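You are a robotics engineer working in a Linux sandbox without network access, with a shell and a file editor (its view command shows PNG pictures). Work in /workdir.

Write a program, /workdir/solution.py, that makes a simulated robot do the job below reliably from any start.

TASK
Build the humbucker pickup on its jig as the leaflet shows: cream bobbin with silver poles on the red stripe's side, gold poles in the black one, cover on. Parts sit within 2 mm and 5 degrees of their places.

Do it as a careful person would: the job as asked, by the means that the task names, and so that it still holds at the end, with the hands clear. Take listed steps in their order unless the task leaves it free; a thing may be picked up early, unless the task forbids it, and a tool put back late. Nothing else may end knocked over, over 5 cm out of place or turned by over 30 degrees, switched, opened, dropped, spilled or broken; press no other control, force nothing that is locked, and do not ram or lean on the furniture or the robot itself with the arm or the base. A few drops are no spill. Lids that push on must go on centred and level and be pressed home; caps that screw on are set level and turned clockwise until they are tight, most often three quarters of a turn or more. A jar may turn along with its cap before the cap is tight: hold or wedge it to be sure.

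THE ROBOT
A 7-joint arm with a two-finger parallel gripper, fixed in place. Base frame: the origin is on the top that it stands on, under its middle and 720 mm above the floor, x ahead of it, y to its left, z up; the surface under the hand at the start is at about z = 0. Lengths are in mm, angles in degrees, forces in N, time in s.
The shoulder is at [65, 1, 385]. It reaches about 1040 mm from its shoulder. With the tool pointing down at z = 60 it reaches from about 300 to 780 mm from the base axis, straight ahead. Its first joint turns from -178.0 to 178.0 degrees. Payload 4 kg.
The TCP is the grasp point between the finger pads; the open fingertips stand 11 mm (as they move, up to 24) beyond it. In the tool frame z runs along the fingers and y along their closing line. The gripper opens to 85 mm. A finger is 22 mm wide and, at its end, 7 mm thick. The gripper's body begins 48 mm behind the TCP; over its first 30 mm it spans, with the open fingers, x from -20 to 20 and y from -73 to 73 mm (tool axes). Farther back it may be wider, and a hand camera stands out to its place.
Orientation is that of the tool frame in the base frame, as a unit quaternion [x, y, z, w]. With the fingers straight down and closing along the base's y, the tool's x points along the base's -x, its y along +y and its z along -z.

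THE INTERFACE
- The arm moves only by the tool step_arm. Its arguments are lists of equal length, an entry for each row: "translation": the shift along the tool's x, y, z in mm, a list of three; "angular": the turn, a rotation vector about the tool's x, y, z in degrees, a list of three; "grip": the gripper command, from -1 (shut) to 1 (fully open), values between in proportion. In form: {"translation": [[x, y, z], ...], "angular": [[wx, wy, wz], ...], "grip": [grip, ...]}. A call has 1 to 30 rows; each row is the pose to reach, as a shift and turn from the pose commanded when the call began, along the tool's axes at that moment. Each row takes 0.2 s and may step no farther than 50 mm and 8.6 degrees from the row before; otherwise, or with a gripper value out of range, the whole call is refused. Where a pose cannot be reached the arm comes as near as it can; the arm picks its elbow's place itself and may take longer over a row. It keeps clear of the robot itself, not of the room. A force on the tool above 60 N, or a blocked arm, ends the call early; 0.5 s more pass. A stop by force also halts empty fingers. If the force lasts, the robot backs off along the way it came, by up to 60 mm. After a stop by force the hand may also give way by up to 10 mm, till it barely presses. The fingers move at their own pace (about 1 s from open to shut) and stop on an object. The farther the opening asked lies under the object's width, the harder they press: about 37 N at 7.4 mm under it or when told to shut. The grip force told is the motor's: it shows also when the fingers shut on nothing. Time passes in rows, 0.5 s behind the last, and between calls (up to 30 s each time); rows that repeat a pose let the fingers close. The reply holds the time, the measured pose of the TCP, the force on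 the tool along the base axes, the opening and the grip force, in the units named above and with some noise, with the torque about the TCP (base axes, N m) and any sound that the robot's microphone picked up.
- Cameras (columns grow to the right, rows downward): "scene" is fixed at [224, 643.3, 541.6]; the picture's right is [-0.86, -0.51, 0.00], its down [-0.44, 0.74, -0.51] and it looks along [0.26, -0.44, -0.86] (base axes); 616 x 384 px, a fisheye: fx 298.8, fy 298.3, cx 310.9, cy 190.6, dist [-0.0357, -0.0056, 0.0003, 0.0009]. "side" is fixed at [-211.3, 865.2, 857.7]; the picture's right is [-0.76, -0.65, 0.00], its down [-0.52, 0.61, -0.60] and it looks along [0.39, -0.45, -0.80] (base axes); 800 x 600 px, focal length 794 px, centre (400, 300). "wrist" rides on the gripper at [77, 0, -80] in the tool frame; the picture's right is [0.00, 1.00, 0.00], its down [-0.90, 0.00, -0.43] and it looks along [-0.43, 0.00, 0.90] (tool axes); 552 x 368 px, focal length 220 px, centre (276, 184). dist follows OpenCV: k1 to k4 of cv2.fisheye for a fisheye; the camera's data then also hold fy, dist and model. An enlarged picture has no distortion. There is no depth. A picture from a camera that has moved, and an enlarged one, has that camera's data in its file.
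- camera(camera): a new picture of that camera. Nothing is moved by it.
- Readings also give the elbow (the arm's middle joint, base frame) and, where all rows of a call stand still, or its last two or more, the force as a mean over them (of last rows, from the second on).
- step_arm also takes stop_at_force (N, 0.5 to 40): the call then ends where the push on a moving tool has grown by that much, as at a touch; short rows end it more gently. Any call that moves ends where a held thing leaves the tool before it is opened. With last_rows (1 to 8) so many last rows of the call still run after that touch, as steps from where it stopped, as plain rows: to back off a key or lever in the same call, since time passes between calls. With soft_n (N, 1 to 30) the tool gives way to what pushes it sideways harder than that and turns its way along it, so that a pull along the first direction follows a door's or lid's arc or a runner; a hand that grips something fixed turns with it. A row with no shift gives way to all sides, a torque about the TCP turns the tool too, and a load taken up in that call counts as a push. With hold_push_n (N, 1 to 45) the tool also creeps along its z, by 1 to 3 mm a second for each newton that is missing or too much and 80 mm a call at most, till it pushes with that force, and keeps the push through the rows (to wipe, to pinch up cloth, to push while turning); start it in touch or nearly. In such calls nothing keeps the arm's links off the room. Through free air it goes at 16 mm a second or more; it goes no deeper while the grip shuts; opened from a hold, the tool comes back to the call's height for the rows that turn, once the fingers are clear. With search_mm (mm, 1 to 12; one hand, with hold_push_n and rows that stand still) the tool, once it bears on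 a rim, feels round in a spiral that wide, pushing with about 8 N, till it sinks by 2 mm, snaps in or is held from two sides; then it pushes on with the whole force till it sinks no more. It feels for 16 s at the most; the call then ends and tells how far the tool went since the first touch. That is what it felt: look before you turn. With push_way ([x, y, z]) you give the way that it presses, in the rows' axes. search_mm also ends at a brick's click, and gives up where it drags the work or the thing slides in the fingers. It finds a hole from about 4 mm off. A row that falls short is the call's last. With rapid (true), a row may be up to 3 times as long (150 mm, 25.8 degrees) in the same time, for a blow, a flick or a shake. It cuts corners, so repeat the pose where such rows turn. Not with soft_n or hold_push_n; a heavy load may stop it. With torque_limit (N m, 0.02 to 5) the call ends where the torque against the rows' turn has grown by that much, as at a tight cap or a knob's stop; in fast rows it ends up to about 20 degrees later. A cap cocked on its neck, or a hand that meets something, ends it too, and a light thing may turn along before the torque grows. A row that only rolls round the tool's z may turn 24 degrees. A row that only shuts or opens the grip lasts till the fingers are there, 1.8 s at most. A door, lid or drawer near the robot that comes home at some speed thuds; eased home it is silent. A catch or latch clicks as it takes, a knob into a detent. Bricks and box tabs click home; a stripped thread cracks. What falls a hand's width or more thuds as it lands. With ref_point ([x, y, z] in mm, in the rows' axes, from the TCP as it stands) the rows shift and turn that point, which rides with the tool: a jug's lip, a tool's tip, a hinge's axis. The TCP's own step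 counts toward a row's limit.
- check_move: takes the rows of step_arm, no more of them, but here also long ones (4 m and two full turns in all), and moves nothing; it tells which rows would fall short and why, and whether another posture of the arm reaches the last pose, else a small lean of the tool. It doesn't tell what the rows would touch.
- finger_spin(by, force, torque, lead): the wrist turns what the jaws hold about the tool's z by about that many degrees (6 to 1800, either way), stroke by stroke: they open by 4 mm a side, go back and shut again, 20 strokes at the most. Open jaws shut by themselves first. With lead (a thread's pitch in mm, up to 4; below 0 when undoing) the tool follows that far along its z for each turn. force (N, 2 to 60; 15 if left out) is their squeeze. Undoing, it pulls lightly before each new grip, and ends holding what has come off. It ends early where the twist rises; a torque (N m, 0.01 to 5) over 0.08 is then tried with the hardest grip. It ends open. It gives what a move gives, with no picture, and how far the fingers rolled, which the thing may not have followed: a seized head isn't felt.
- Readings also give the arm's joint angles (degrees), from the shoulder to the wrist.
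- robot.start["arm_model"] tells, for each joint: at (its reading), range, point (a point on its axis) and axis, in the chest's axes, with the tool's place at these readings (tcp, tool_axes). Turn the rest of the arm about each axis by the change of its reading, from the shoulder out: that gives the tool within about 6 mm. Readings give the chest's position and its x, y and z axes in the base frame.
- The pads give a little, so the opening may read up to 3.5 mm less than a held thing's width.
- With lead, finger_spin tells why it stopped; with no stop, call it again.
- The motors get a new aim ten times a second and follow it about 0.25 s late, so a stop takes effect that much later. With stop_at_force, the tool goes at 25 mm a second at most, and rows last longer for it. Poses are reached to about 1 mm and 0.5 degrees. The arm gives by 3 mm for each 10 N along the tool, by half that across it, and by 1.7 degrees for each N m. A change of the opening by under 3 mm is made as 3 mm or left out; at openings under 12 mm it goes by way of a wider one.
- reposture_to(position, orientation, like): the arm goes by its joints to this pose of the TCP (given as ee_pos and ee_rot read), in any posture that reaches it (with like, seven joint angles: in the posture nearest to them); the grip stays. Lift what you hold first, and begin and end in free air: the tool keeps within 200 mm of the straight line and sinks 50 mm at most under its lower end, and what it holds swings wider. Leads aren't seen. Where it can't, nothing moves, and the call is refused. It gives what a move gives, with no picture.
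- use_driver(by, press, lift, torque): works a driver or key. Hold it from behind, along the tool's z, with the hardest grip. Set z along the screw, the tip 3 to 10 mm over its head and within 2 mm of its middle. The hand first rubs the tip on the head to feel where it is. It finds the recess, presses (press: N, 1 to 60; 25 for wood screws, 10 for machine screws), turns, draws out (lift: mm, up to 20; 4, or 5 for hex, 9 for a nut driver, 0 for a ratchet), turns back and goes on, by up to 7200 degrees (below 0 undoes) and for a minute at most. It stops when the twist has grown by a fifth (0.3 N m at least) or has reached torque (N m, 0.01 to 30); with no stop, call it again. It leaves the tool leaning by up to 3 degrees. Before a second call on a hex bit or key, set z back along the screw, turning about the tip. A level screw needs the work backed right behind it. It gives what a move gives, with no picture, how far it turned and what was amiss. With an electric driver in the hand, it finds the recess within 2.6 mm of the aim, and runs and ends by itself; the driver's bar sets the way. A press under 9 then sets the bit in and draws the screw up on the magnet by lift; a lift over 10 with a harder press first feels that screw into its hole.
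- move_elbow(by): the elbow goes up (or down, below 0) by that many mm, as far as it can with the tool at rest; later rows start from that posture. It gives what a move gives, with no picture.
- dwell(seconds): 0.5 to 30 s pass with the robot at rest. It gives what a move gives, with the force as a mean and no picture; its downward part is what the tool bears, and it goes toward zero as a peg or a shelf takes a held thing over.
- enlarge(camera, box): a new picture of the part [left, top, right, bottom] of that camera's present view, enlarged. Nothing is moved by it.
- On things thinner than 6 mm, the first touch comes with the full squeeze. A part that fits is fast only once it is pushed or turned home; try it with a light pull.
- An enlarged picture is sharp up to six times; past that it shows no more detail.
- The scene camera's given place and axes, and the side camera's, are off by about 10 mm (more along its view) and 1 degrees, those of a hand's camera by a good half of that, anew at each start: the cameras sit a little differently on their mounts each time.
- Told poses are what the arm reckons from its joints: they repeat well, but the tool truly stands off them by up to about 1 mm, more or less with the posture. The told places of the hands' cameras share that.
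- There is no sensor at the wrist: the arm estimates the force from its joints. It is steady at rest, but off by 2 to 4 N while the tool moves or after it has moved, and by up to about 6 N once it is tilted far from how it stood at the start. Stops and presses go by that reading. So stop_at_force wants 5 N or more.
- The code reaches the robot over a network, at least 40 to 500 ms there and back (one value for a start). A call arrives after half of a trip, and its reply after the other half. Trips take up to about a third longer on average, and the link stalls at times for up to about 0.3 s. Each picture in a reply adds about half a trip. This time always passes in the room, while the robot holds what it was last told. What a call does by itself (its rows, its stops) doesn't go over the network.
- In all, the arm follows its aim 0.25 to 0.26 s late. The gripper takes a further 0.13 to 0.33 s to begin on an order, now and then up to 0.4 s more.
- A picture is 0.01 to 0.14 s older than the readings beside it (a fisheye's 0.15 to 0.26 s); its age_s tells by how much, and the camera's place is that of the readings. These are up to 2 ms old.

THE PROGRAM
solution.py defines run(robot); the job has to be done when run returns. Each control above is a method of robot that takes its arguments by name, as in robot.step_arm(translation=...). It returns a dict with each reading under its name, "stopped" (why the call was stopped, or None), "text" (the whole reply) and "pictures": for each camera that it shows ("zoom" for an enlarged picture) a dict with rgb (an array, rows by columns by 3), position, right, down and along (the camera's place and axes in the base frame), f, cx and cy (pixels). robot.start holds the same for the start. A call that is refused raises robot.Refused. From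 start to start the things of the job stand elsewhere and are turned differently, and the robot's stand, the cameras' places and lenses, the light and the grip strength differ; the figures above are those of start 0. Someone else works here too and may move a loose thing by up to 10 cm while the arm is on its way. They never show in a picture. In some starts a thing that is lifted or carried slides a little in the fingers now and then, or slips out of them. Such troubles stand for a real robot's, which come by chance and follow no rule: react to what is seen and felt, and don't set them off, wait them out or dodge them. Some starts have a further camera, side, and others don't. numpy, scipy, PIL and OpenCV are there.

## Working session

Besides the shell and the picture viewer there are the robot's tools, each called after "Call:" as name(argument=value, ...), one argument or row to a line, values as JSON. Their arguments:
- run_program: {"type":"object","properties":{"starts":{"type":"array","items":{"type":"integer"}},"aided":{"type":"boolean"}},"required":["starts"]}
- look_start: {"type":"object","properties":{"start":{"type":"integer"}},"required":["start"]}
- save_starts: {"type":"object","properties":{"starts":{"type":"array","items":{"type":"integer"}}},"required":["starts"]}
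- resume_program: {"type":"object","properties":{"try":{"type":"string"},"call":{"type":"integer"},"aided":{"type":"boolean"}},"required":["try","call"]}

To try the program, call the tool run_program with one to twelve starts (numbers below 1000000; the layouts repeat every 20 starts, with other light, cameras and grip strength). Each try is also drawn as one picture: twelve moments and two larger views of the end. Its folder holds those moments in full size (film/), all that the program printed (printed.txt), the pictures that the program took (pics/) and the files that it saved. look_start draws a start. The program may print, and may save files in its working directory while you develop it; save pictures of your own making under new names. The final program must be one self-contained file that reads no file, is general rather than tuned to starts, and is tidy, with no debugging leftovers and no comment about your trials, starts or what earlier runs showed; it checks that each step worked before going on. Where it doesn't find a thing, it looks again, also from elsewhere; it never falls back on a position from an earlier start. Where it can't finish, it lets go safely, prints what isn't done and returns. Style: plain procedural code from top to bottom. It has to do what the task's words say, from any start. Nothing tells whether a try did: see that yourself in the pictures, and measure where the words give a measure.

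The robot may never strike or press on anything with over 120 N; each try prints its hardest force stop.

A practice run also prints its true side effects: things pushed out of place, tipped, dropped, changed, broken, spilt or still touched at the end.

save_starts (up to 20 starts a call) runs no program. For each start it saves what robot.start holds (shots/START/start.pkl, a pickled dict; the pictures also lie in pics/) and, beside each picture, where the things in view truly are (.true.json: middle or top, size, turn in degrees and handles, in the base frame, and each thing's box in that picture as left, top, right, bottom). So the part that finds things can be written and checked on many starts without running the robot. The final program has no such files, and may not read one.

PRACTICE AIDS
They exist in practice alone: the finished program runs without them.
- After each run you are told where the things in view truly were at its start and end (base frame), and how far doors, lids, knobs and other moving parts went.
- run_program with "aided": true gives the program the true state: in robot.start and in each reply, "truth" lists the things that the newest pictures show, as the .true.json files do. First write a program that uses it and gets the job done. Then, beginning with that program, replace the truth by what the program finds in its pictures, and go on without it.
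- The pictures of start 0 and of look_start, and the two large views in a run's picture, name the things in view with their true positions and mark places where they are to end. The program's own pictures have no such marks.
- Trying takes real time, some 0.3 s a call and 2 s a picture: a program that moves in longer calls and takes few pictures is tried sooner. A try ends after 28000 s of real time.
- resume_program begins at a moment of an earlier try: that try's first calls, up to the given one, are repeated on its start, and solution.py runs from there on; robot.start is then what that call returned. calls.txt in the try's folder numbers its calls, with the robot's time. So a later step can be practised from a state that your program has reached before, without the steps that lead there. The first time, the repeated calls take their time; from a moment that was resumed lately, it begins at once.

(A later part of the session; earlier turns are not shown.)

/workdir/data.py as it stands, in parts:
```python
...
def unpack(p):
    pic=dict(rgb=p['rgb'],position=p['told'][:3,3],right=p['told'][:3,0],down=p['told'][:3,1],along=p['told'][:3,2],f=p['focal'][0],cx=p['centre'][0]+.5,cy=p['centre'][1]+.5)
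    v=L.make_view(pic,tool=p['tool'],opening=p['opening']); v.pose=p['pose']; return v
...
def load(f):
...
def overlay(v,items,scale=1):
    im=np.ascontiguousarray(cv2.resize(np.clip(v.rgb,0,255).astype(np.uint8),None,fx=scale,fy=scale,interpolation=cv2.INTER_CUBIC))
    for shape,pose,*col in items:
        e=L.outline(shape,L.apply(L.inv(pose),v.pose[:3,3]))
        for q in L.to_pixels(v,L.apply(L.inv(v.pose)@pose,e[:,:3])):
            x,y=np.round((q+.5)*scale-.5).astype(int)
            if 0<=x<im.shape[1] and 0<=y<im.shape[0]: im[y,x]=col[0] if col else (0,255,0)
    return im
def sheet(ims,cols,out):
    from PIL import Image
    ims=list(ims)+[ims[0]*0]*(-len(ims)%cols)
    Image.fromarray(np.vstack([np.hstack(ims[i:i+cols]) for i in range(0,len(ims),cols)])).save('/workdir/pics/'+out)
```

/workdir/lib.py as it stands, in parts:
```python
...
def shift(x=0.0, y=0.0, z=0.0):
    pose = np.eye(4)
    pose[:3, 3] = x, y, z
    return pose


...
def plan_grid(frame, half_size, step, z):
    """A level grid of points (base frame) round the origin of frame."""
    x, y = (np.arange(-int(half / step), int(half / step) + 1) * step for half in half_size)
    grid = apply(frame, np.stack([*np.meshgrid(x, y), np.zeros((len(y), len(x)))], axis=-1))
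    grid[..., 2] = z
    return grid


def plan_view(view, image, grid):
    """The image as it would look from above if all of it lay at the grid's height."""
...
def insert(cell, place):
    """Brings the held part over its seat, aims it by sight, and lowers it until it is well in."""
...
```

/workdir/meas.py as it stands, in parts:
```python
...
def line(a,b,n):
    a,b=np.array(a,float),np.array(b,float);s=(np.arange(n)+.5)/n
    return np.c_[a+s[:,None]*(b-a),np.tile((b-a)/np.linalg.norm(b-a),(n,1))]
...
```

```bash
cd /workdir && grep -v "^   send" runs/010_start0/log.txt | cut -c1-210 | head -230
```

```text
> find_station t0.0
   snap #0 ['find_station'] f299
   snap #1 ['find_station'] f442
   snap #2 ['find_station'] f354
   snap #3 ['find_station'] f330
   snap #4 ['find_station'] f458
   snap #5 ['find_station'] f596
   snap #6 ['find_station'] f592
station [180. 470.   0.] yaw -90.0 tilt 0.0 | board [ 0.  10.1  0. ] yaw -0.0 tilt 0.0 | leaflet [ 66.3 171.3   0. ] yaw 10.0 tilt 0.0 | mount [ 1.66  2.51 -5.78  0.02  0.71  0.33]  | off truth [-0. -0.  0.] ya
  (find_station cpu 5)
> survey t33.3
 > inspect t33.3
   snap #7 ['inspect'] f411
   snap #8 ['inspect'] f419
   snap #9 ['inspect'] f408
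   snap #10 ['inspect'] f411
   snap #11 ['inspect'] f409
   snap #12 ['inspect'] f414
   snap #13 ['inspect'] f409
   snap #14 ['inspect'] f420
   snap #15 ['inspect'] f410
   snap #16 ['inspect'] f408
   snap #17 ['inspect'] f411
   snap #18 ['inspect'] f454
    loose baseplate q0.94 [130.  305.   21.1] yaw -90.1 tilt 0.0 | off truth [-0.  -0.  -5.4] yaw -90.0 tilt 0
    loose black bobbin q0.88 [270.1 266.   23.2] yaw -77.5 tilt 0.0 | off truth [0.1 0.  0.1] yaw 102.0 tilt 0
    loose cover q0.87 [241.2 692.1  25. ] yaw 48.0 tilt 0.0 | off truth [0.2 0.1 0. ] yaw -132.0 tilt 0
    loose cream bobbin q0.89 [195.6 304.5  23.2] yaw -91.0 tilt 0.0 | off truth [ 0.6 -0.5  0.1] yaw -90.0 tilt 0
    loose gold pole q0.78 [ 73.  369.9  19.1] yaw -90.0 tilt 0.0 | off truth [ 0.  -0.1 -0.4] yaw -168.0 tilt 0
    loose gold pole q0.77 [ 77.8 322.1  19.1] yaw -90.0 tilt 0.0 | off truth [-0.2  0.1 -0.5] yaw 28.0 tilt 0
    loose gold pole q0.71 [219.9 618.5  27.9] yaw -90.0 tilt 0.0 | off truth [-0.1  0.5 -0.7] yaw 8.0 tilt 0
    loose gold pole q0.70 [194.  609.4  27.9] yaw -90.0 tilt 0.0 | off truth [ 0.   0.4 -0.6] yaw 103.0 tilt 0
    loose silver pole q0.62 [100.5 534.2  27.9] yaw -90.0 tilt 0.0 | off truth [ 0.5  0.2 -0.6] yaw 59.0 tilt 0
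    loose silver pole q0.51 [ 85.2 611.   19. ] yaw -90.0 tilt 0.0 | off truth [ 0.2 -0.  -0.5] yaw 101.0 tilt 0
    loose silver pole q0.50 [117.2 698.4  32. ] yaw -90.0 tilt 0.0 | off truth [ 0.2 -0.6 -0.6] yaw -90.0 tilt 0
    loose silver pole q0.47 [193.6 579.3  27.7] yaw -90.0 tilt 0.0 | off truth [ 0.6  0.3 -0.8] yaw 45.0 tilt 0
   (inspect cpu 16)
  (survey cpu 16)
> fit_part t77.8 baseplate plate
 > pick t77.8 baseplate
    plan {'cost': 0.2, 'regrasp': False, 'opening': 55.8} goal [130.  305.   36.6] yaw 89.9 tilt 0.0
  > confirm t99.2 baseplate
   snap #19 ['confirm'] f486
     fit plate #[19] q0.67 moved [0.74 0.02 0.   0.   0.   0.11]
    confirmed baseplate q0.94 [130.  304.2  21.1] yaw -90.0 tilt 0.0 | off truth [-0.  -0.8 -5.4] yaw -90.0 tilt 0
 > insert t107.2
    plan {'cost': 0.0, 'yaw': 180.0, 'play': -1.0} goal [180.  469.4  47.2] yaw 90.0 tilt 0.2
  > measure_in_hand t110.3
   snap #20 ['measure_in_hand'] f396
     fit plate #[20] q0.76 moved [-0.12  0.1  -0.05 -0.19  0.31  0.1 ]
    in hand [ 0.56 -0.1  15.85 -0.19 -0.15 -0.1 ] baseplate q0.94 [179.2 469.6  54.6] yaw 89.8 tilt 0.3 | off truth [ 0.2 -1.4 -5. ] yaw -90.0 tilt 0
  > track_jig t110.3
   snap #21 ['track_jig'] f380
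     fit jig #[21] q0.90 moved [ 0.82 -0.07  0.    0.    0.    0.08]
    jig [179.9 469.2   0. ] yaw -89.9 tilt 0.0  | off truth [-0.1 -0.8  0. ] yaw -90.0 tilt 0
  > let_go t116.2
 > verify t120.0 baseplate
  > track_jig t120.0
   snap #22 ['track_jig'] f420
     fit jig #[22] q0.93 moved [-0.31  0.04  0.    0.    0.    0.01]
    jig [179.9 469.5   0. ] yaw -89.9 tilt 0.0  | off truth [-0.1 -0.5  0. ] yaw -90.0 tilt 0
   snap #23 ['verify'] f468
  > seat_error t120.0 baseplate
     fit plate #[23] q0.73 moved [-0.2  -0.02 -0.62 -0.19  0.46 -0.26]
     fit plate #[23] q0.46 moved [-0.19  0.05 -2.19  0.96 -2.26 -0.12]
     fit plate #[23] q0.58 moved [ 0.01  0.13 -3.37  1.56 -3.78 -0.07]
     fit plate #[23] q0.16 moved [-0.01 -0.01  0.87  0.11  0.01 -0.05]
    seat error 0.65 baseplate q0.94 [179.9 469.2  32.4] yaw -89.9 tilt 0.0 | off truth [-0.1 -0.8 -5.2] yaw -90.0 tilt 0
> fit_part t120.0 cream bobbin bobbin
 > pick t120.0 cream bobbin
    plan {'cost': 0.0, 'regrasp': False, 'opening': 31.0} goal [195.6 304.5  39.2] yaw 89.0 tilt 0.0
  > confirm t125.0 cream bobbin
   snap #24 ['confirm'] f601
     fit bobbin #[24] q0.94 moved [-0.22 -0.75  0.    0.    0.    0.92]
    confirmed cream bobbin q0.89 [194.9 304.7  23.2] yaw -90.1 tilt 0.0 | off truth [-0.1 -0.3  0.1] yaw -90.0 tilt 0
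 > insert t133.1
    plan {'cost': 0.0, 'yaw': 180.0, 'play': -1.0} goal [168.8 469.4  61. ] yaw 90.1 tilt 0.1
  > measure_in_hand t136.3
   snap #25 ['measure_in_hand'] f481
     fit bobbin #[25] q0.84 moved [-0.14 -0.03  0.04 -0.   -0.7  -0.09]
    in hand [-0.12  0.03 15.36 -0.    0.61  0.09] cream bobbin q0.89 [168.3 468.8  69.8] yaw 90.1 tilt 1.0 | off truth [ 0.3 -0.1 -0.3] yaw -90.0 tilt 0
  > track_jig t136.3
   snap #26 ['track_jig'] f408
     fit jig #[26] q0.93 moved [ 0.01  0.03  0.    0.    0.   -0.02]
    jig [180.  469.5   0. ] yaw -89.9 tilt 0.0  | off truth [-0.  -0.5  0. ] yaw -90.0 tilt 0
  > let_go t142.3
 > verify t146.1 cream bobbin
  > track_jig t146.1
   snap #27 ['track_jig'] f446
     fit jig #[27] q0.92 moved [ 0.14  0.09  0.    0.    0.   -0.12]
    jig [180.1 469.3   0. ] yaw -90.1 tilt 0.0  | off truth [ 0.1 -0.7  0. ] yaw -90.0 tilt 0
   snap #28 ['verify'] f568
  > seat_error t146.1 cream bobbin
     fit bobbin #[28] q0.93 moved [-0.09 -0.37 -0.83 -0.55  0.39  0.04]
     fit bobbin #[28] q0.58 moved [-0.17 -0.37 -2.47 -0.38 -1.97  0.06]
     fit bobbin #[28] q0.24 moved [-0.05 -0.28 -2.24 -0.31 -2.97  0.16]
     fit bobbin #[28] q0.12 moved [ 0.02  0.26 -0.01  0.22 -0.61  0.01]
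    seat error 0.92 cream bobbin q0.89 [168.8 469.4  46.6] yaw -89.9 tilt 0.0 | off truth [-0.2 -0.6  0.5] yaw -90.0 tilt 0
> fit_part t146.1 black bobbin bobbin
 > pick t146.1 black bobbin
    plan {'cost': 0.8, 'regrasp': False, 'opening': 31.0} goal [270.1 266.   42.2] yaw 102.5 tilt 0.0
  > confirm t151.6 black bobbin
   snap #29 ['confirm'] f611
     fit bobbin #[29] q0.93 moved [ 0.04 -0.26  0.    0.    0.   -0.  ]
    confirmed black bobbin q0.88 [269.8 265.9  23.2] yaw -77.5 tilt 0.0 | off truth [-0.2 -0.1  0.1] yaw 102.0 tilt 0
 > insert t159.7
    plan {'cost': 0.0, 'yaw': 180.0, 'play': 6.0} goal [191.2 469.2  71.9] yaw 89.9 tilt 0.2
  > measure_in_hand t163.8
   snap #30 ['measure_in_hand'] f493
     fit bobbin #[30] q0.74 moved [-0.55 -0.05 -0.31 -0.03 -0.24  0.24]
     fit bobbin #[30] q0.21 moved [ 0.89  0.2  -0.06 -0.01 -0.31 -0.07]
     fit bobbin #[30] q0.19 moved [ 0.72  0.14  0.03 -0.02  0.91  0.17]
     fit bobbin #[30] q0.42 moved [-1.52  0.04  0.48 -0.   -0.97  0.17]
     fit bobbin #[30] q0.42 moved [ 1.17 -0.06 -0.79  0.02 -1.94  0.14]
     fit bobbin #[30] q0.13 moved [-0.58 -0.06 -0.2  -0.01  0.69  0.07]
     fit bobbin #[30] q0.35 moved [ 0.3  -0.23 -0.44 -0.06 -1.62 -0.14]
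     fit bobbin #[30] q0.33 moved [ 0.65  0.09 -0.02  0.03  1.75 -0.11]
     fit bobbin #[30] q0.30 moved [1.32 0.16 0.39 0.   0.7  0.01]
     fit bobbin #[30] q0.19 moved [ 0.22 -0.25  0.19  0.07  2.09 -0.39]
     fit bobbin #[30] q0.68 moved [ 1.42 -0.01  0.68  0.03  1.78  0.23]
     fit bobbin #[30] q0.24 moved [ 0.39  0.06 -0.25  0.02 -2.03 -0.09]
     fit bobbin #[30] q0.37 moved [-1.66  0.2   0.4  -0.02  0.56  0.04]
     fit bobbin #[30] q0.13 moved [ 0.23  0.15 -0.08  0.04 -1.83  0.  ]
     fit bobbin #[30] q0.31 moved [ 0.02 -0.05 -0.32  0.03 -0.65  0.34]
     fit bobbin #[30] q0.17 moved [ 0.78  0.12 -0.15  0.06  1.44 -0.3 ]
     fit bobbin #[30] q0.22 moved [-0.84 -0.31 -0.09 -0.06 -0.04 -0.02]
     fit bobbin #[30] q0.13 moved [-0.14  0.07  0.06  0.05  1.34 -0.25]
    in hand [-0.42  0.05 19.61 -0.03  0.4  -0.24] black bobbin q0.88 [191.  468.7  70.1] yaw 90.2 tilt 0.5 | off truth [ 0.  -0.3 -1. ] yaw 90.0 tilt 0
  > track_jig t163.8
   snap #31 ['track_jig'] f416
     fit jig #[31] q0.93 moved [-0.34 -0.34  0.    0.    0.    0.12]
    jig [179.7 469.7   0. ] yaw -89.9 tilt 0.0  | off truth [-0.3 -0.3  0. ] yaw -90.0 tilt 0
  > let_go t168.9
 > verify t172.7 black bobbin
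  > track_jig t172.7
   snap #32 ['track_jig'] f464
     fit jig #[32] q0.92 moved [0.5  0.19 0.   0.   0.   0.  ]
    jig [179.9 469.2   0. ] yaw -89.9 tilt 0.0  | off truth [-0.1 -0.8  0. ] yaw -90.0 tilt 0
   snap #33 ['verify'] f597
  > seat_error t172.7 black bobbin
     fit bobbin #[33] q0.90 moved [ 0.11  0.03 -0.67 -0.08  1.06 -0.17]
     fit bobbin #[33] q0.89 moved [-0.    0.02 -3.05  0.41  0.59 -0.23]
     fit bobbin #[33] q0.11 moved [ 0.08 -0.37  0.25 -0.06  0.8  -0.05]
     fit bobbin #[33] q0.14 moved [-0.05  0.02  1.41 -0.29  0.14 -0.31]
    seat error 0.68 black bobbin q0.88 [190.9 469.7  46.6] yaw -89.9 tilt 0.0 | off truth [-0.1 -0.3  0.5] yaw 90.0 tilt 0
> fit_part t172.7 silver pole pole
 > pick t172.7 silver pole
    plan {'cost': 0.0, 'regrasp': False, 'opening': 19.5} goal [100.5 534.2  44.1] yaw 105.0 tilt 0.0
  > confirm t177.7 silver pole
   snap #34 ['confirm'] f1323
     fit pole #[34] q0.65 moved [ 0.47 -0.41  0.    0.    0.    0.  ]
    confirmed silver pole q0.62 [100.1 533.7  27.9] yaw -90.0 tilt 0.0 | off truth [ 0.1 -0.3 -0.6] yaw 59.0 tilt 0
 > insert t185.8
    plan {'cost': 0.0, 'yaw': 180.0, 'play': 4.0} goal [168.7 498.   71.7] yaw 90.1 tilt 0.1
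  > measure_in_hand t188.1
   snap #35 ['measure_in_hand'] f1266
     fit pole #[35] q0.68 moved [-0.05 -0.04 -0.18  0.08  0.06  0.  ]
    in hand [-0.08  0.04 16.37  0.08 -0.15 -0.  ] silver pole q0.62 [168.2 497.8  79.2] yaw 90.2 tilt 0.2 | off truth [ 0.2 -0.2 -0.4] yaw 45.0 tilt 0
  > track_jig t188.1
   snap #36 ['track_jig'] f492
     fit jig #[36] q0.84 moved [-1.26 -0.11  0.    0.    0.   -0.14]
    jig [179.8 470.4   0. ] yaw -90.1 tilt 0.0  | off truth [-0.2  0.4  0. ] yaw -90.0 tilt 0
  > let_go t193.9
 > verify t197.8 silver pole
  > track_jig t197.8
   snap #37 ['track_jig'] f527
     fit jig #[37] q0.86 moved [1.   0.27 0.   0.   0.   0.26]
    jig [180.1 469.4   0. ] yaw -89.8 tilt 0.0  | off truth [ 0.1 -0.6  0. ] yaw -90.0 tilt 0
   snap #38 ['verify'] f1323
  > seat_error t197.8 silver pole
     fit pole #[38] q0.66 moved [ 0.01  0.13 -0.9   0.    0.   -0.  ]
     fit pole #[38] q0.65 moved [-0.1   0.11 -3.58  0.    0.   -0.  ]
     fit pole #[38] q0.07 moved [-0.04  0.12 -1.21  0.    0.   -0.  ]
     fit pole #[38] q0.06 moved [ 0.1   0.11  2.28  0.    0.   -0.  ]
    seat error 0.91 silver pole q0.62 [168.7 499.2  51.5] yaw -90.1 tilt 0.0 | off truth [-0.3  0.2 -0. ] yaw 44.0 tilt 0
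> fit_part t197.8 silver pole pole
 > pick t197.8 silver pole
    plan {'cost': 0.2, 'regrasp': False, 'opening': 24.5} goal [ 85.2 611.   35.2] yaw -0.0 tilt 0.0
  > confirm t207.1 silver pole
   snap #39 ['confirm'] f1321
     fit pole #[39] q0.51 moved [0.14 0.25 0.   0.   0.   0.  ]
    confirmed silver pole q0.51 [ 85.4 610.8  19. ] yaw -90.0 tilt 0.0 | off truth [ 0.4 -0.2 -0.5] yaw 101.0 tilt 0
 > insert t215.2
    plan {'cost': 0.0, 'yaw': 180.0, 'play': 4.0} goal [168.9 479.4  71.9] yaw 90.2 tilt 0.0
  > measure_in_hand t222.2
   snap #40 ['measure_in_hand'] f1268
     fit pole #[40] q0.68 moved [-0.53 -0.03 -0.09 -0.    0.16  0.  ]
    in hand [-0.99  0.03 16.45 -0.   -0.16 -0.  ] silver pole q0.51 [169.  478.8  79. ] yaw 90.0 tilt 0.2 | off truth [ 0.  -0.2 -0.6] yaw -170.0 tilt 0
  > track_jig t222.2
   snap #41 ['track_jig'] f450
     fit jig #[41] q0.91 moved [ 0.18  0.01  0.    0.    0.   -0.36]
    jig [180.1 469.2   0. ] yaw -90.2 tilt 0.0  | off truth [ 0.1 -0.8  0. ] yaw -90.0 tilt 0
  > let_go t228.2
 > verify t231.8 silver pole
  > track_jig t231.8
   snap #42 ['track_jig'] f488
     fit jig #[42] q0.91 moved [ 0.27 -0.17  0.    0.    0.    0.15]
    jig [179.9 469.    0. ] yaw -90.0 tilt 0.0  | off truth [-0.1 -1.   0. ] yaw -90.0 tilt 0
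   snap #43 ['verify'] f1321
  > seat_error t231.8 silver pole
     fit pole #[43] q0.66 moved [-0.04 -0.12 -1.87  0.    0.    0.  ]
     fit pole #[43] q0.30 moved [-0.08 -0.13 -2.25  0.    0.    0.  ]
     fit pole #[43] q-0.01 moved [-0.   -0.13 -0.07  0.    0.    0.  ]
     fit pole #[43] q-0.01 moved [ 0.02 -0.13  0.63  0.    0.    0.  ]
    seat error 1.87 silver pole q0.51 [168.9 478.9  51.5] yaw -90.2 tilt 0.0 | off truth [-0.1 -1.1 -0. ] yaw -162.0 tilt 0
 ! verify: the silver pole is not seated
 > recover t231.8 silver pole
  > look_closely t231.8 pole
   > inspect t231.8
   snap #44 ['inspect'] f497
   snap #45 ['inspect'] f491
    loose cover q0.87 [241.2 692.1  25. ] yaw 48.0 tilt 0.0 | off truth [0.2 0.1 0. ] yaw -132.0 tilt 0
    loose gold pole q0.78 [ 73.  369.9  19.1] yaw -90.0 tilt 0.0 | off truth [ 0.  -0.1 -0.4] yaw -168.0 tilt 0
    loose gold pole q0.77 [ 77.8 322.1  19.1] yaw -90.0 tilt 0.0 | off truth [-0.2  0.1 -0.5] yaw 28.0 tilt 0
    loose gold pole q0.71 [219.9 618.5  27.9] yaw -90.0 tilt 0.0 | off truth [-0.1  0.5 -0.7] yaw 8.0 tilt 0
    loose gold pole q0.70 [194.  609.4  27.9] yaw -90.0 tilt 0.0 | off truth [ 0.   0.4 -0.6] yaw 103.0 tilt 0
    loose silver pole q0.50 [117.2 698.4  32. ] yaw -90.0 tilt 0.0 | off truth [ 0.2 -0.6 -0.6] yaw -90.0 tilt 0
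    loose silver pole q0.47 [193.6 579.3  27.7] yaw -90.0 tilt 0.0 | off truth [ 0.6  0.3 -0.8] yaw 45.0 tilt 0
     (inspect cpu 4)
    (look_closely cpu 4)
   (recover cpu 4)
 > survey t240.6
  > inspect t240.6
   snap #46 ['inspect'] f411
   snap #47 ['inspect'] f419
   snap #48 ['inspect'] f408
   snap #49 ['inspect'] f411
   snap #50 ['inspect'] f406
   snap #51 ['inspect'] f414
   snap #52 ['inspect'] f406
```

```bash
cd /workdir && grep -v "^   send" runs/010_start0/log.txt | grep -v "snap #\|     fit \|loose gold\|loose cover\|cpu" | cut -c1-190 | sed -n '120,260p'
```

```text
    plan {'cost': 0.2, 'regrasp': False, 'opening': 19.5} goal [193.4 579.6  44.1] yaw 15.0 tilt 0.0
  > confirm t331.7 silver pole
    confirmed silver pole q0.39 [193.  579.2  27.9] yaw -90.0 tilt 0.0 | off truth [-0.   0.2 -0.7] yaw 45.0 tilt 0
 > insert t339.5
    plan {'cost': 0.0, 'yaw': 180.0, 'play': 5.0} goal [168.7 478.3  72.6] yaw 90.0 tilt 0.1
  > measure_in_hand t345.5
    in hand [-0.09  0.01 16.32 -0.13  0.    0.  ] silver pole q0.39 [168.5 478.1  78.9] yaw 89.6 tilt 0.1 | off truth [-0.5 -0.9 -0.6] yaw 120.0 tilt 0
  > track_jig t345.5
    jig [179.9 469.1   0. ] yaw -90.1 tilt 0.0  | off truth [-0.1 -0.9  0. ] yaw -90.0 tilt 0
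  > measure_in_hand t351.2
    in hand [-0.21  0.01 16.49 -0.27  0.03  0.  ] silver pole q0.39 [169.1 478.   78.9] yaw 90.1 tilt 0.2 | off truth [ 0.1 -1.  -0.7] yaw 121.0 tilt 0
  > track_jig t351.2
    jig [180.1 469.1   0. ] yaw -90.0 tilt 0.0  | off truth [ 0.1 -0.9  0. ] yaw -90.0 tilt 0
  > measure_in_hand t356.5
    in hand [-0.29 -0.01 16.63 -0.41  0.06  0.  ] silver pole q0.39 [168.5 478.   78.2] yaw 90.1 tilt 0.5 | off truth [-0.5 -0.9 -1.3] yaw 121.0 tilt 0
  > track_jig t356.5
    jig [179.8 469.    0. ] yaw -90.1 tilt 0.0  | off truth [-0.2 -1.   0. ] yaw -90.0 tilt 0
 ! insert: the silver pole does not go in
 > recover t362.1 silver pole
  > set_down t362.1
    plan {'cost': 0.7} goal [246.3 340.1  44.7] yaw 60.0 tilt 0.4
   > let_go t369.8
  > look_closely t375.1 pole
   > inspect t375.1
    loose silver pole q0.67 [246.1 340.9  28. ] yaw -90.0 tilt 0.0 | off truth [ 0.1 -0.1 -0.6] yaw 91.0 tilt 0
    loose silver pole q0.59 [117.4 699.1  32. ] yaw -90.0 tilt 0.0 | off truth [ 0.4  0.1 -0.6] yaw -90.0 tilt 0
    loose silver pole q0.28 [115.3 333.6  21.3] yaw -176.9 tilt 89.8 | off truth [-121.1   -7.4    2.2] yaw 91.0 tilt 0
 > pick t382.8 silver pole
 ! pick: no free way was found
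 > recover t385.8 silver pole
  > look_closely t387.0 pole
   > inspect t387.0
    loose silver pole q0.67 [246.1 340.9  28. ] yaw -90.0 tilt 0.0 | off truth [ 0.1 -0.1 -0.6] yaw 91.0 tilt 0
    loose silver pole q0.59 [117.4 699.1  32. ] yaw -90.0 tilt 0.0 | off truth [ 0.4  0.1 -0.6] yaw -90.0 tilt 0
 > survey t394.0
  > inspect t394.0
   CHECK [ -9.7 -21.2 360. ] yaw 180.0 tilt 0.0 would fall short: row 24, 25, 26 (row 24: the arm would meet the robot's body; short by 7.0 mm and 6.0 degrees; no clear posture reaches the l
   CHECK [-10.2 -20.7 360. ] yaw -90.0 tilt 0.0 would fall short: row 15, 16, 17, 18, 19, 20 (row 15: the arm would meet the robot's body; short by 34.0 mm and 14.0 degrees; no clear posture
   CHECK [ 22.7 -99.8 360. ] yaw 180.0 tilt 0.0 would fall short: row 24, 25, 26 (row 24: the arm would meet the robot's body; short by 20.0 mm and 14.0 degrees; no clear posture reaches the
   CHECK [-42.1  57.4 360. ] yaw 180.0 tilt 0.0 would fall short: row 3, 4, 5, 6, 7, 8, 9, 10, 11, 12, 13, 14, 15, 16, 17 (row 3: the arm would meet the robot's body; short by 11.0 mm and 0.
   CHECK [-35.1 129.2 267.9] yaw -179.6 tilt 12.0 would fall short: row 4, 5, 6, 7, 8, 9, 10, 11, 12 (row 4: the arm would meet the robot's body; short by 12.0 mm and 1.0 degrees; no clear p
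   CHECK [-16.2  -5.2 355.6] yaw -179.6 tilt 12.0 would fall short: row 21, 23, 24, 25, 26 (row 21: the arm would meet the robot's body; short by 16.0 mm and 11.0 degrees; no clear posture r
   CHECK [ 22.  257.5 185. ] yaw 180.0 tilt 0.0 would fall short: row 13, 15, 16, 17, 18, 19 (row 13: the arm would meet the robot's body; short by 17.0 mm and 6.0 degrees; another posture o
   CHECK [-42.  257.6 185. ] yaw -0.0 tilt 0.0 would fall short: row 19, 20, 21, 22, 23, 24, 25 (row 19: the arm would meet the robot's body; short by 30.0 mm and 3.0 degrees; no clear postu
    loose silver pole q0.65 [246.  340.9  27.8] yaw -90.0 tilt 0.0 | off truth [-0.  -0.1 -0.7] yaw 91.0 tilt 0
    loose silver pole q0.53 [118.2 699.4  32. ] yaw -90.0 tilt 0.0 | off truth [ 1.2  0.4 -0.5] yaw -90.0 tilt 0
    loose silver pole q0.32 [126.6 334.6  23. ] yaw -179.2 tilt 78.6 | off truth [-110.1   -5.9    2.1] yaw 91.0 tilt 0
 > pick t486.3 silver pole
   CHECK [122.8 334.4  44.5] yaw 2.7 tilt 38.6 would fall short: row 10, 11, 12 (row 10: the arm would meet the robot's body; short by 12.0 mm and 1.0 degrees; another posture of the arm rea
   CHECK [124.4 334.5  44.9] yaw 2.7 tilt 38.6 would fall short: row 10, 11, 12 (row 10: the arm would meet the robot's body; short by 12.0 mm and 1.0 degrees; another posture of the arm rea
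   CHECK [125.1 334.5  44.9] yaw 2.7 tilt 33.6 would fall short: row 12 (row 12: the arm would meet the robot's body; short by 24.0 mm and 0.0 degrees; another posture of the arm reaches the
   CHECK [122.9 334.4  45.1] yaw 2.7 tilt 38.6 would fall short: row 10, 11, 12 (row 10: the arm would meet the robot's body; short by 12.0 mm and 1.0 degrees; another posture of the arm rea
   CHECK [126.7 334.6  45.3] yaw 2.7 tilt 33.6 would fall short: row 12 (row 12: the arm would meet the robot's body; short by 34.0 mm and 0.0 degrees; another posture of the arm reaches the
   CHECK [125.9 334.6  44.6] yaw 2.7 tilt 38.6 would fall short: row 10, 11, 12 (row 10: the arm would meet the robot's body; short by 12.0 mm and 1.0 degrees; another posture of the arm rea
   CHECK [125.2 334.5  45.6] yaw 2.7 tilt 33.6 would fall short: row 12 (row 12: the arm would meet the robot's body; short by 34.0 mm and 0.0 degrees; another posture of the arm reaches the
   CHECK [128.1 334.7  45. ] yaw 2.7 tilt 33.6 would fall short: row 12 (row 12: the arm would meet the robot's body; short by 33.0 mm and 0.0 degrees; another posture of the arm reaches the
   CHECK [118.4 334.2  42.9] yaw 2.7 tilt 48.6 would fall short: row 10, 11, 12 (row 10: the arm would meet the robot's body; short by 26.0 mm and 3.0 degrees; another posture of the arm rea
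   CHECK [120.  334.3  43.3] yaw 2.7 tilt 48.6 would fall short: row 10, 11, 12 (row 10: the arm would meet the robot's body; short by 26.0 mm and 3.0 degrees; another posture of the arm rea
   CHECK [118.6 334.2  43.6] yaw 2.7 tilt 48.6 would fall short: row 10, 11, 12 (row 10: the arm would meet the robot's body; short by 26.0 mm and 3.0 degrees; another posture of the arm rea
   CHECK [121.5 334.4  43. ] yaw 2.7 tilt 48.6 would fall short: row 10, 11, 12 (row 10: the arm would meet the robot's body; short by 26.0 mm and 3.0 degrees; another posture of the arm rea
    plan {'cost': 10.0, 'regrasp': True, 'opening': 24.5} goal [122.8 334.4  44.5] yaw -177.3 tilt 38.6
  > confirm t524.9 silver pole
  ! confirm: the silver pole is not where it was seen
 ! pick: the silver pole is not where it was seen
 > recover t524.9 silver pole
  > look_closely t526.3 pole
   > inspect t526.3
    loose silver pole q0.65 [246.  340.9  27.8] yaw -90.0 tilt 0.0 | off truth [-0.  -0.1 -0.7] yaw 91.0 tilt 0
    loose silver pole q0.53 [118.2 699.4  32. ] yaw -90.0 tilt 0.0 | off truth [ 1.2  0.4 -0.5] yaw -90.0 tilt 0
 > survey t538.9
  > inspect t538.9
   CHECK [ -9.7 -21.2 360. ] yaw 180.0 tilt 0.0 would fall short: row 23, 24, 25 (row 23: the arm would meet the robot's body; short by 15.0 mm and 10.0 degrees; no clear posture reaches the
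   CHECK [-10.2 -20.7 360. ] yaw -90.0 tilt 0.0 would fall short: row 14, 15, 16, 17, 18, 19, 20 (row 14: the arm would meet the robot's body; short by 3.0 mm and 1.0 degrees; no clear postu
   CHECK [ 22.7 -99.8 360. ] yaw 180.0 tilt 0.0 would fall short: row 24, 25, 26 (row 24: the arm would meet the robot's body; short by 20.0 mm and 14.0 degrees; no clear posture reaches the
   CHECK [-42.1  57.4 360. ] yaw 180.0 tilt 0.0 would fall short: row 3, 4, 5, 6, 7, 8, 9, 10, 11, 12, 13, 14, 15, 16, 17 (row 3: the arm would meet the robot's body; short by 11.0 mm and 0.
   CHECK [-35.1 129.2 267.9] yaw -179.6 tilt 12.0 would fall short: row 4, 5, 6, 7, 8, 9, 10, 11, 12 (row 4: the arm would meet the robot's body; short by 12.0 mm and 1.0 degrees; no clear p
   CHECK [-16.2  -5.2 355.6] yaw -179.6 tilt 12.0 would fall short: row 22, 23, 24, 25, 26 (row 22: the arm would meet the robot's body; short by 22.0 mm and 20.0 degrees; no clear posture r
   CHECK [ 22.  257.5 185. ] yaw 180.0 tilt 0.0 would fall short: row 14, 16, 17, 18, 19, 20 (row 14: the arm would meet the robot's body; short by 32.0 mm and 10.0 degrees; another posture 
   CHECK [-42.  257.6 185. ] yaw -0.0 tilt 0.0 would fall short: row 19, 20, 21, 22, 23, 24, 25 (row 19: the arm would meet the robot's body; short by 30.0 mm and 3.0 degrees; no clear postu
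    loose silver pole q0.63 [246.  340.9  27.8] yaw -90.0 tilt 0.0 | off truth [-0.  -0.1 -0.7] yaw 91.0 tilt 0
    loose silver pole q0.54 [118.3 699.5  32.1] yaw -90.0 tilt 0.0 | off truth [ 1.3  0.5 -0.5] yaw -90.0 tilt 0
    loose silver pole q0.30 [126.2 336.1  22.8] yaw 179.0 tilt 80.6 | off truth [-110.4   -5.6    2.2] yaw 91.0 tilt 0
 > pick t633.3 silver pole
   CHECK [123.3 336.3  44.6] yaw -4.1 tilt 40.6 would fall short: row 12 (row 12: the arm would meet the robot's body; short by 24.0 mm and 0.0 degrees; another posture of the arm reaches th
   CHECK [121.9 336.4  44.8] yaw -4.1 tilt 40.6 would fall short: row 12 (row 12: the arm would meet the robot's body; short by 24.0 mm and 0.0 degrees; another posture of the arm reaches th
    plan {'cost': 8.0, 'regrasp': True, 'opening': 24.5} goal [125.6 336.1  45.1] yaw -4.1 tilt 35.6
  > confirm t666.9 silver pole
  ! confirm: the silver pole is not where it was seen
 ! pick: the silver pole is not where it was seen
 > recover t666.9 silver pole
  > look_closely t668.3 pole
   > inspect t668.3
    loose silver pole q0.63 [246.  340.9  27.8] yaw -90.0 tilt 0.0 | off truth [-0.  -0.1 -0.7] yaw 91.0 tilt 0
    loose silver pole q0.54 [118.3 699.5  32.1] yaw -90.0 tilt 0.0 | off truth [ 1.3  0.5 -0.5] yaw -90.0 tilt 0
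 > survey t675.3
  > inspect t675.3
   CHECK [ -9.7 -21.2 360. ] yaw 180.0 tilt 0.0 would fall short: row 24, 25, 26 (row 24: the arm would meet the robot's body; short by 5.0 mm and 4.0 degrees; no clear posture reaches the l
   CHECK [-10.2 -20.7 360. ] yaw -90.0 tilt 0.0 would fall short: row 14, 15, 16, 17, 18, 19, 20 (row 14: the arm would meet the robot's body; short by 3.0 mm and 1.0 degrees; no clear postu
   CHECK [ 22.7 -99.8 360. ] yaw 180.0 tilt 0.0 would fall short: row 24, 25, 26 (row 24: the arm would meet the robot's body; short by 20.0 mm and 14.0 degrees; no clear posture reaches the
   CHECK [-42.1  57.4 360. ] yaw 180.0 tilt 0.0 would fall short: row 3, 4, 5, 6, 7, 8, 9, 10, 11, 12, 13, 14, 15, 16, 17 (row 3: the arm would meet the robot's body; short by 11.0 mm and 0.
   CHECK [-35.1 129.2 267.9] yaw -179.6 tilt 12.0 would fall short: row 4, 5, 6, 7, 8, 9, 10, 11, 12 (row 4: the arm would meet the robot's body; short by 12.0 mm and 1.0 degrees; no clear p
   CHECK [-16.2  -5.2 355.6] yaw -179.6 tilt 12.0 would fall short: row 22, 23, 24, 25, 26 (row 22: the arm would meet the robot's body; short by 22.0 mm and 20.0 degrees; no clear posture r
   CHECK [ 22.  257.5 185. ] yaw 180.0 tilt 0.0 would fall short: row 14, 16, 17, 18, 19, 20 (row 14: the arm would meet the robot's body; short by 30.0 mm and 10.0 degrees; another posture 
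   CHECK [-42.  257.6 185. ] yaw -0.0 tilt 0.0 would fall short: row 19, 20, 21, 22, 23, 24, 25 (row 19: the arm would meet the robot's body; short by 30.0 mm and 3.0 degrees; no clear postu
    loose silver pole q0.63 [245.8 341.   27.8] yaw -90.0 tilt 0.0 | off truth [-0.2 -0.  -0.7] yaw 91.0 tilt 0
    loose silver pole q0.50 [118.1 699.4  32. ] yaw -90.0 tilt 0.0 | off truth [ 1.1  0.4 -0.6] yaw -90.0 tilt 0
    loose silver pole q0.25 [231.6 100.9   3. ] yaw 14.3 tilt 89.3 | off truth [  -4.9 -238.9  -15.9] yaw 91.0 tilt 0
 > pick t770.3 silver pole
 ! pick: no free way was found
 > recover t798.7 silver pole
  > look_closely t798.7 pole
   > inspect t798.7
    loose silver pole q0.63 [245.8 341.   27.8] yaw -90.0 tilt 0.0 | off truth [-0.2 -0.  -0.7] yaw 91.0 tilt 0
    loose silver pole q0.50 [118.1 699.4  32. ] yaw -90.0 tilt 0.0 | off truth [ 1.1  0.4 -0.6] yaw -90.0 tilt 0
 > survey t808.6
  > inspect t808.6
   CHECK [ -9.7 -21.2 360. ] yaw 180.0 tilt 0.0 would fall short: row 18, 19, 20 (row 18: the arm would meet the robot's body; short by 6.0 mm and 4.0 degrees; no clear posture reaches the l
   CHECK [-10.2 -20.7 360. ] yaw -90.0 tilt 0.0 would fall short: row 19, 20, 21, 22, 23, 24, 25, 26 (row 19: the arm would meet the robot's body; short by 18.0 mm and 5.0 degrees; no clear 
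   CHECK [ 22.7 -99.8 360. ] yaw 180.0 tilt 0.0 would fall short: row 13, 14, 15 (row 13: the arm would meet the robot's body; short by 19.0 mm and 10.0 degrees; no clear posture reaches the
   CHECK [-42.1  57.4 360. ] yaw 180.0 tilt 0.0 would fall short: row 9, 10, 11, 12, 13, 14, 15 (row 9: the arm would meet the robot's body; short by 21.0 mm and 9.0 degrees; another posture
   CHECK [-35.1 129.2 267.9] yaw -179.6 tilt 12.0 would fall short: row 20, 21, 22, 23, 24, 25, 26, 27, 28 (row 20: the arm would meet the robot's body; short by 4.0 mm and 2.0 degrees; no c
   CHECK [-16.2  -5.2 355.6] yaw -179.6 tilt 12.0 would fall short: row 21, 22 (row 21: the arm would meet the robot's body; short by 17.0 mm and 11.0 degrees; no clear posture reaches the l
    loose silver pole q0.66 [245.8 340.9  27.8] yaw -90.0 tilt 0.0 | off truth [-0.2 -0.1 -0.8] yaw 91.0 tilt 0
    loose silver pole q0.54 [118.5 699.4  32. ] yaw -90.0 tilt 0.0 | off truth [ 1.5  0.4 -0.5] yaw -90.0 tilt 0
    loose silver pole q0.29 [126.4 336.4  22.6] yaw 177.5 tilt 81.0 | off truth [-110.2   -5.4    2.1] yaw 91.0 tilt 0
 > pick t892.5 silver pole
   CHECK [123.3 336.7  44.4] yaw -5.2 tilt 41.0 would fall short: row 12 (row 12: the arm would meet the robot's body; short by 16.0 mm and 0.0 degrees; another posture of the arm reaches th
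   CHECK [121.9 336.8  44.6] yaw -5.2 tilt 41.0 would fall short: row 12 (row 12: the arm would meet the robot's body; short by 16.0 mm and 0.0 degrees; another posture of the arm reaches th
    plan {'cost': 8.1, 'regrasp': True, 'opening': 24.5} goal [125.6 336.5  44.9] yaw -5.2 tilt 36.0
  > confirm t926.4 silver pole
  ! confirm: the silver pole is not where it was seen
 ! pick: the silver pole is not where it was seen
 > recover t926.4 silver pole
  > look_closely t927.8 pole
   > inspect t927.8
    loose silver pole q0.66 [245.8 340.9  27.8] yaw -90.0 tilt 0.0 | off truth [-0.2 -0.1 -0.8] yaw 91.0 tilt 0
    loose silver pole q0.54 [118.5 699.4  32. ] yaw -90.0 tilt 0.0 | off truth [ 1.5  0.4 -0.5] yaw -90.0 tilt 0
 > survey t934.8
  > inspect t934.8
   CHECK [ -9.7 -21.2 360. ] yaw 180.0 tilt 0.0 would fall short: row 22, 23, 24, 25 (row 22: the arm would meet the robot's body; short by 15.0 mm and 11.0 degrees; no clear posture reaches
   CHECK [-10.2 -20.7 360. ] yaw -90.0 tilt 0.0 would fall short: row 14, 15, 16, 17, 18, 19 (row 14: the arm would meet the robot's body; short by 33.0 mm and 14.0 degrees; no clear posture
```

View /workdir/runs/010_start0/film.png

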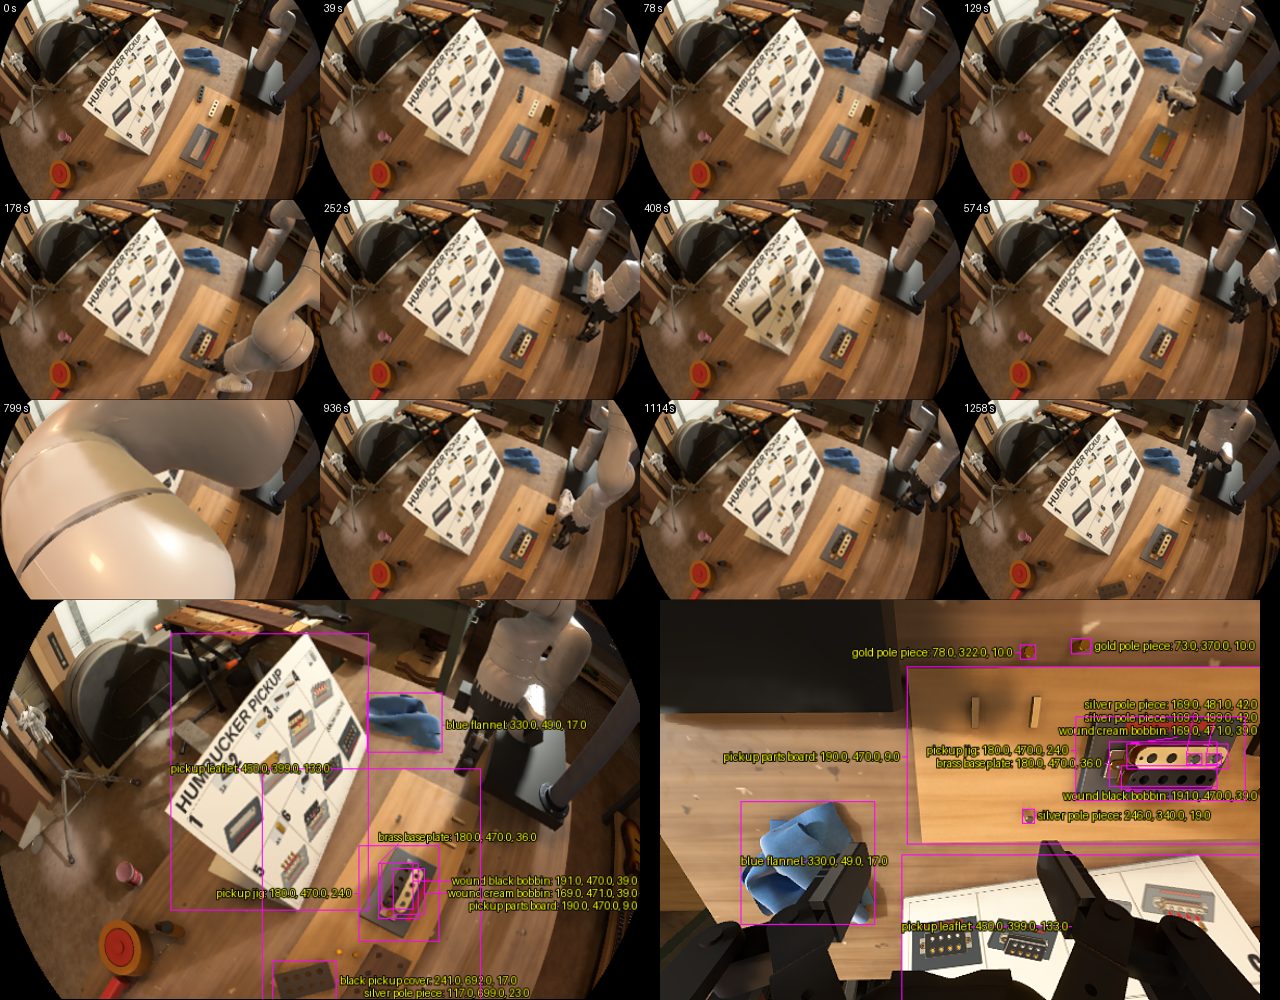

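```bash
cd /workdir && cat > jd.py <<'EOF'
import pickle,glob,sys,numpy as np,cv2
import lib as L
from data import unpack,overlay,sheet
from types import SimpleNamespace
def job(name):
    d=pickle.load(open(glob.glob(f'/workdir/runs/{name}*/job.pkl')[0],'rb')); return d
def V(d,i): return unpack(d['shots'][i])
def show(d,idx,out='a.png',cols=2,scale=1,fits=True):
    ims=[]
    for i in idx:
        v=V(d,i); ev=[e for e in d['events'] if i in e['views']] if fits else []
        best={}
        for e in ev:
            k=(e['ctx'],e['shape'],tuple((e['guess'][:2,3]/8).round()) if e['ctx']!='measure_in_hand' else 0)
            if k not in best or e['q']>best[k]['q']: best[k]=e
        im=overlay(v,[(e['shape'],e['pose']) for e in best.values()],scale)
        cv2.putText(im,f"#{i} {d['shots'][i]['ctx'][-1]} "+' '.join(f"{e['q']:.2f}" for e in best.values()),(4,14),0,.45,(255,255,0),1)
        ims.append(im)
    sheet(ims,cols,out)
if __name__=='__main__':
    show(job(sys.argv[1]),[int(a) for a in sys.argv[3:]],cols=int(sys.argv[2]))
EOF
python3 - <<'EOF'
import sys; sys.path.insert(0,'/workdir')
from jd import *
d=job('010_start0')
ims=[]
for i in (46,47):
    v=V(d,i)
    g=L.plan_grid(d['board']@L.shift(165,-60),(60,30),0.2,18)
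    im,_=L.plan_view(v,v.rgb,g); im=np.ascontiguousarray(np.clip(im*1.3,0,255).astype(np.uint8))
    for x in range(-60,61,10): cv2.line(im,(300+5*x,0),(300+5*x,12),(0,255,0)); 
    for y in range(-30,31,5): cv2.line(im,(0,150+5*y),(12,150+5*y),(0,255,0)); 
    ims.append(im)
sheet(ims,2,'a.png')
show(d,[35,36,38,43],'b.png')
EOF
```

```text
(no output)
```

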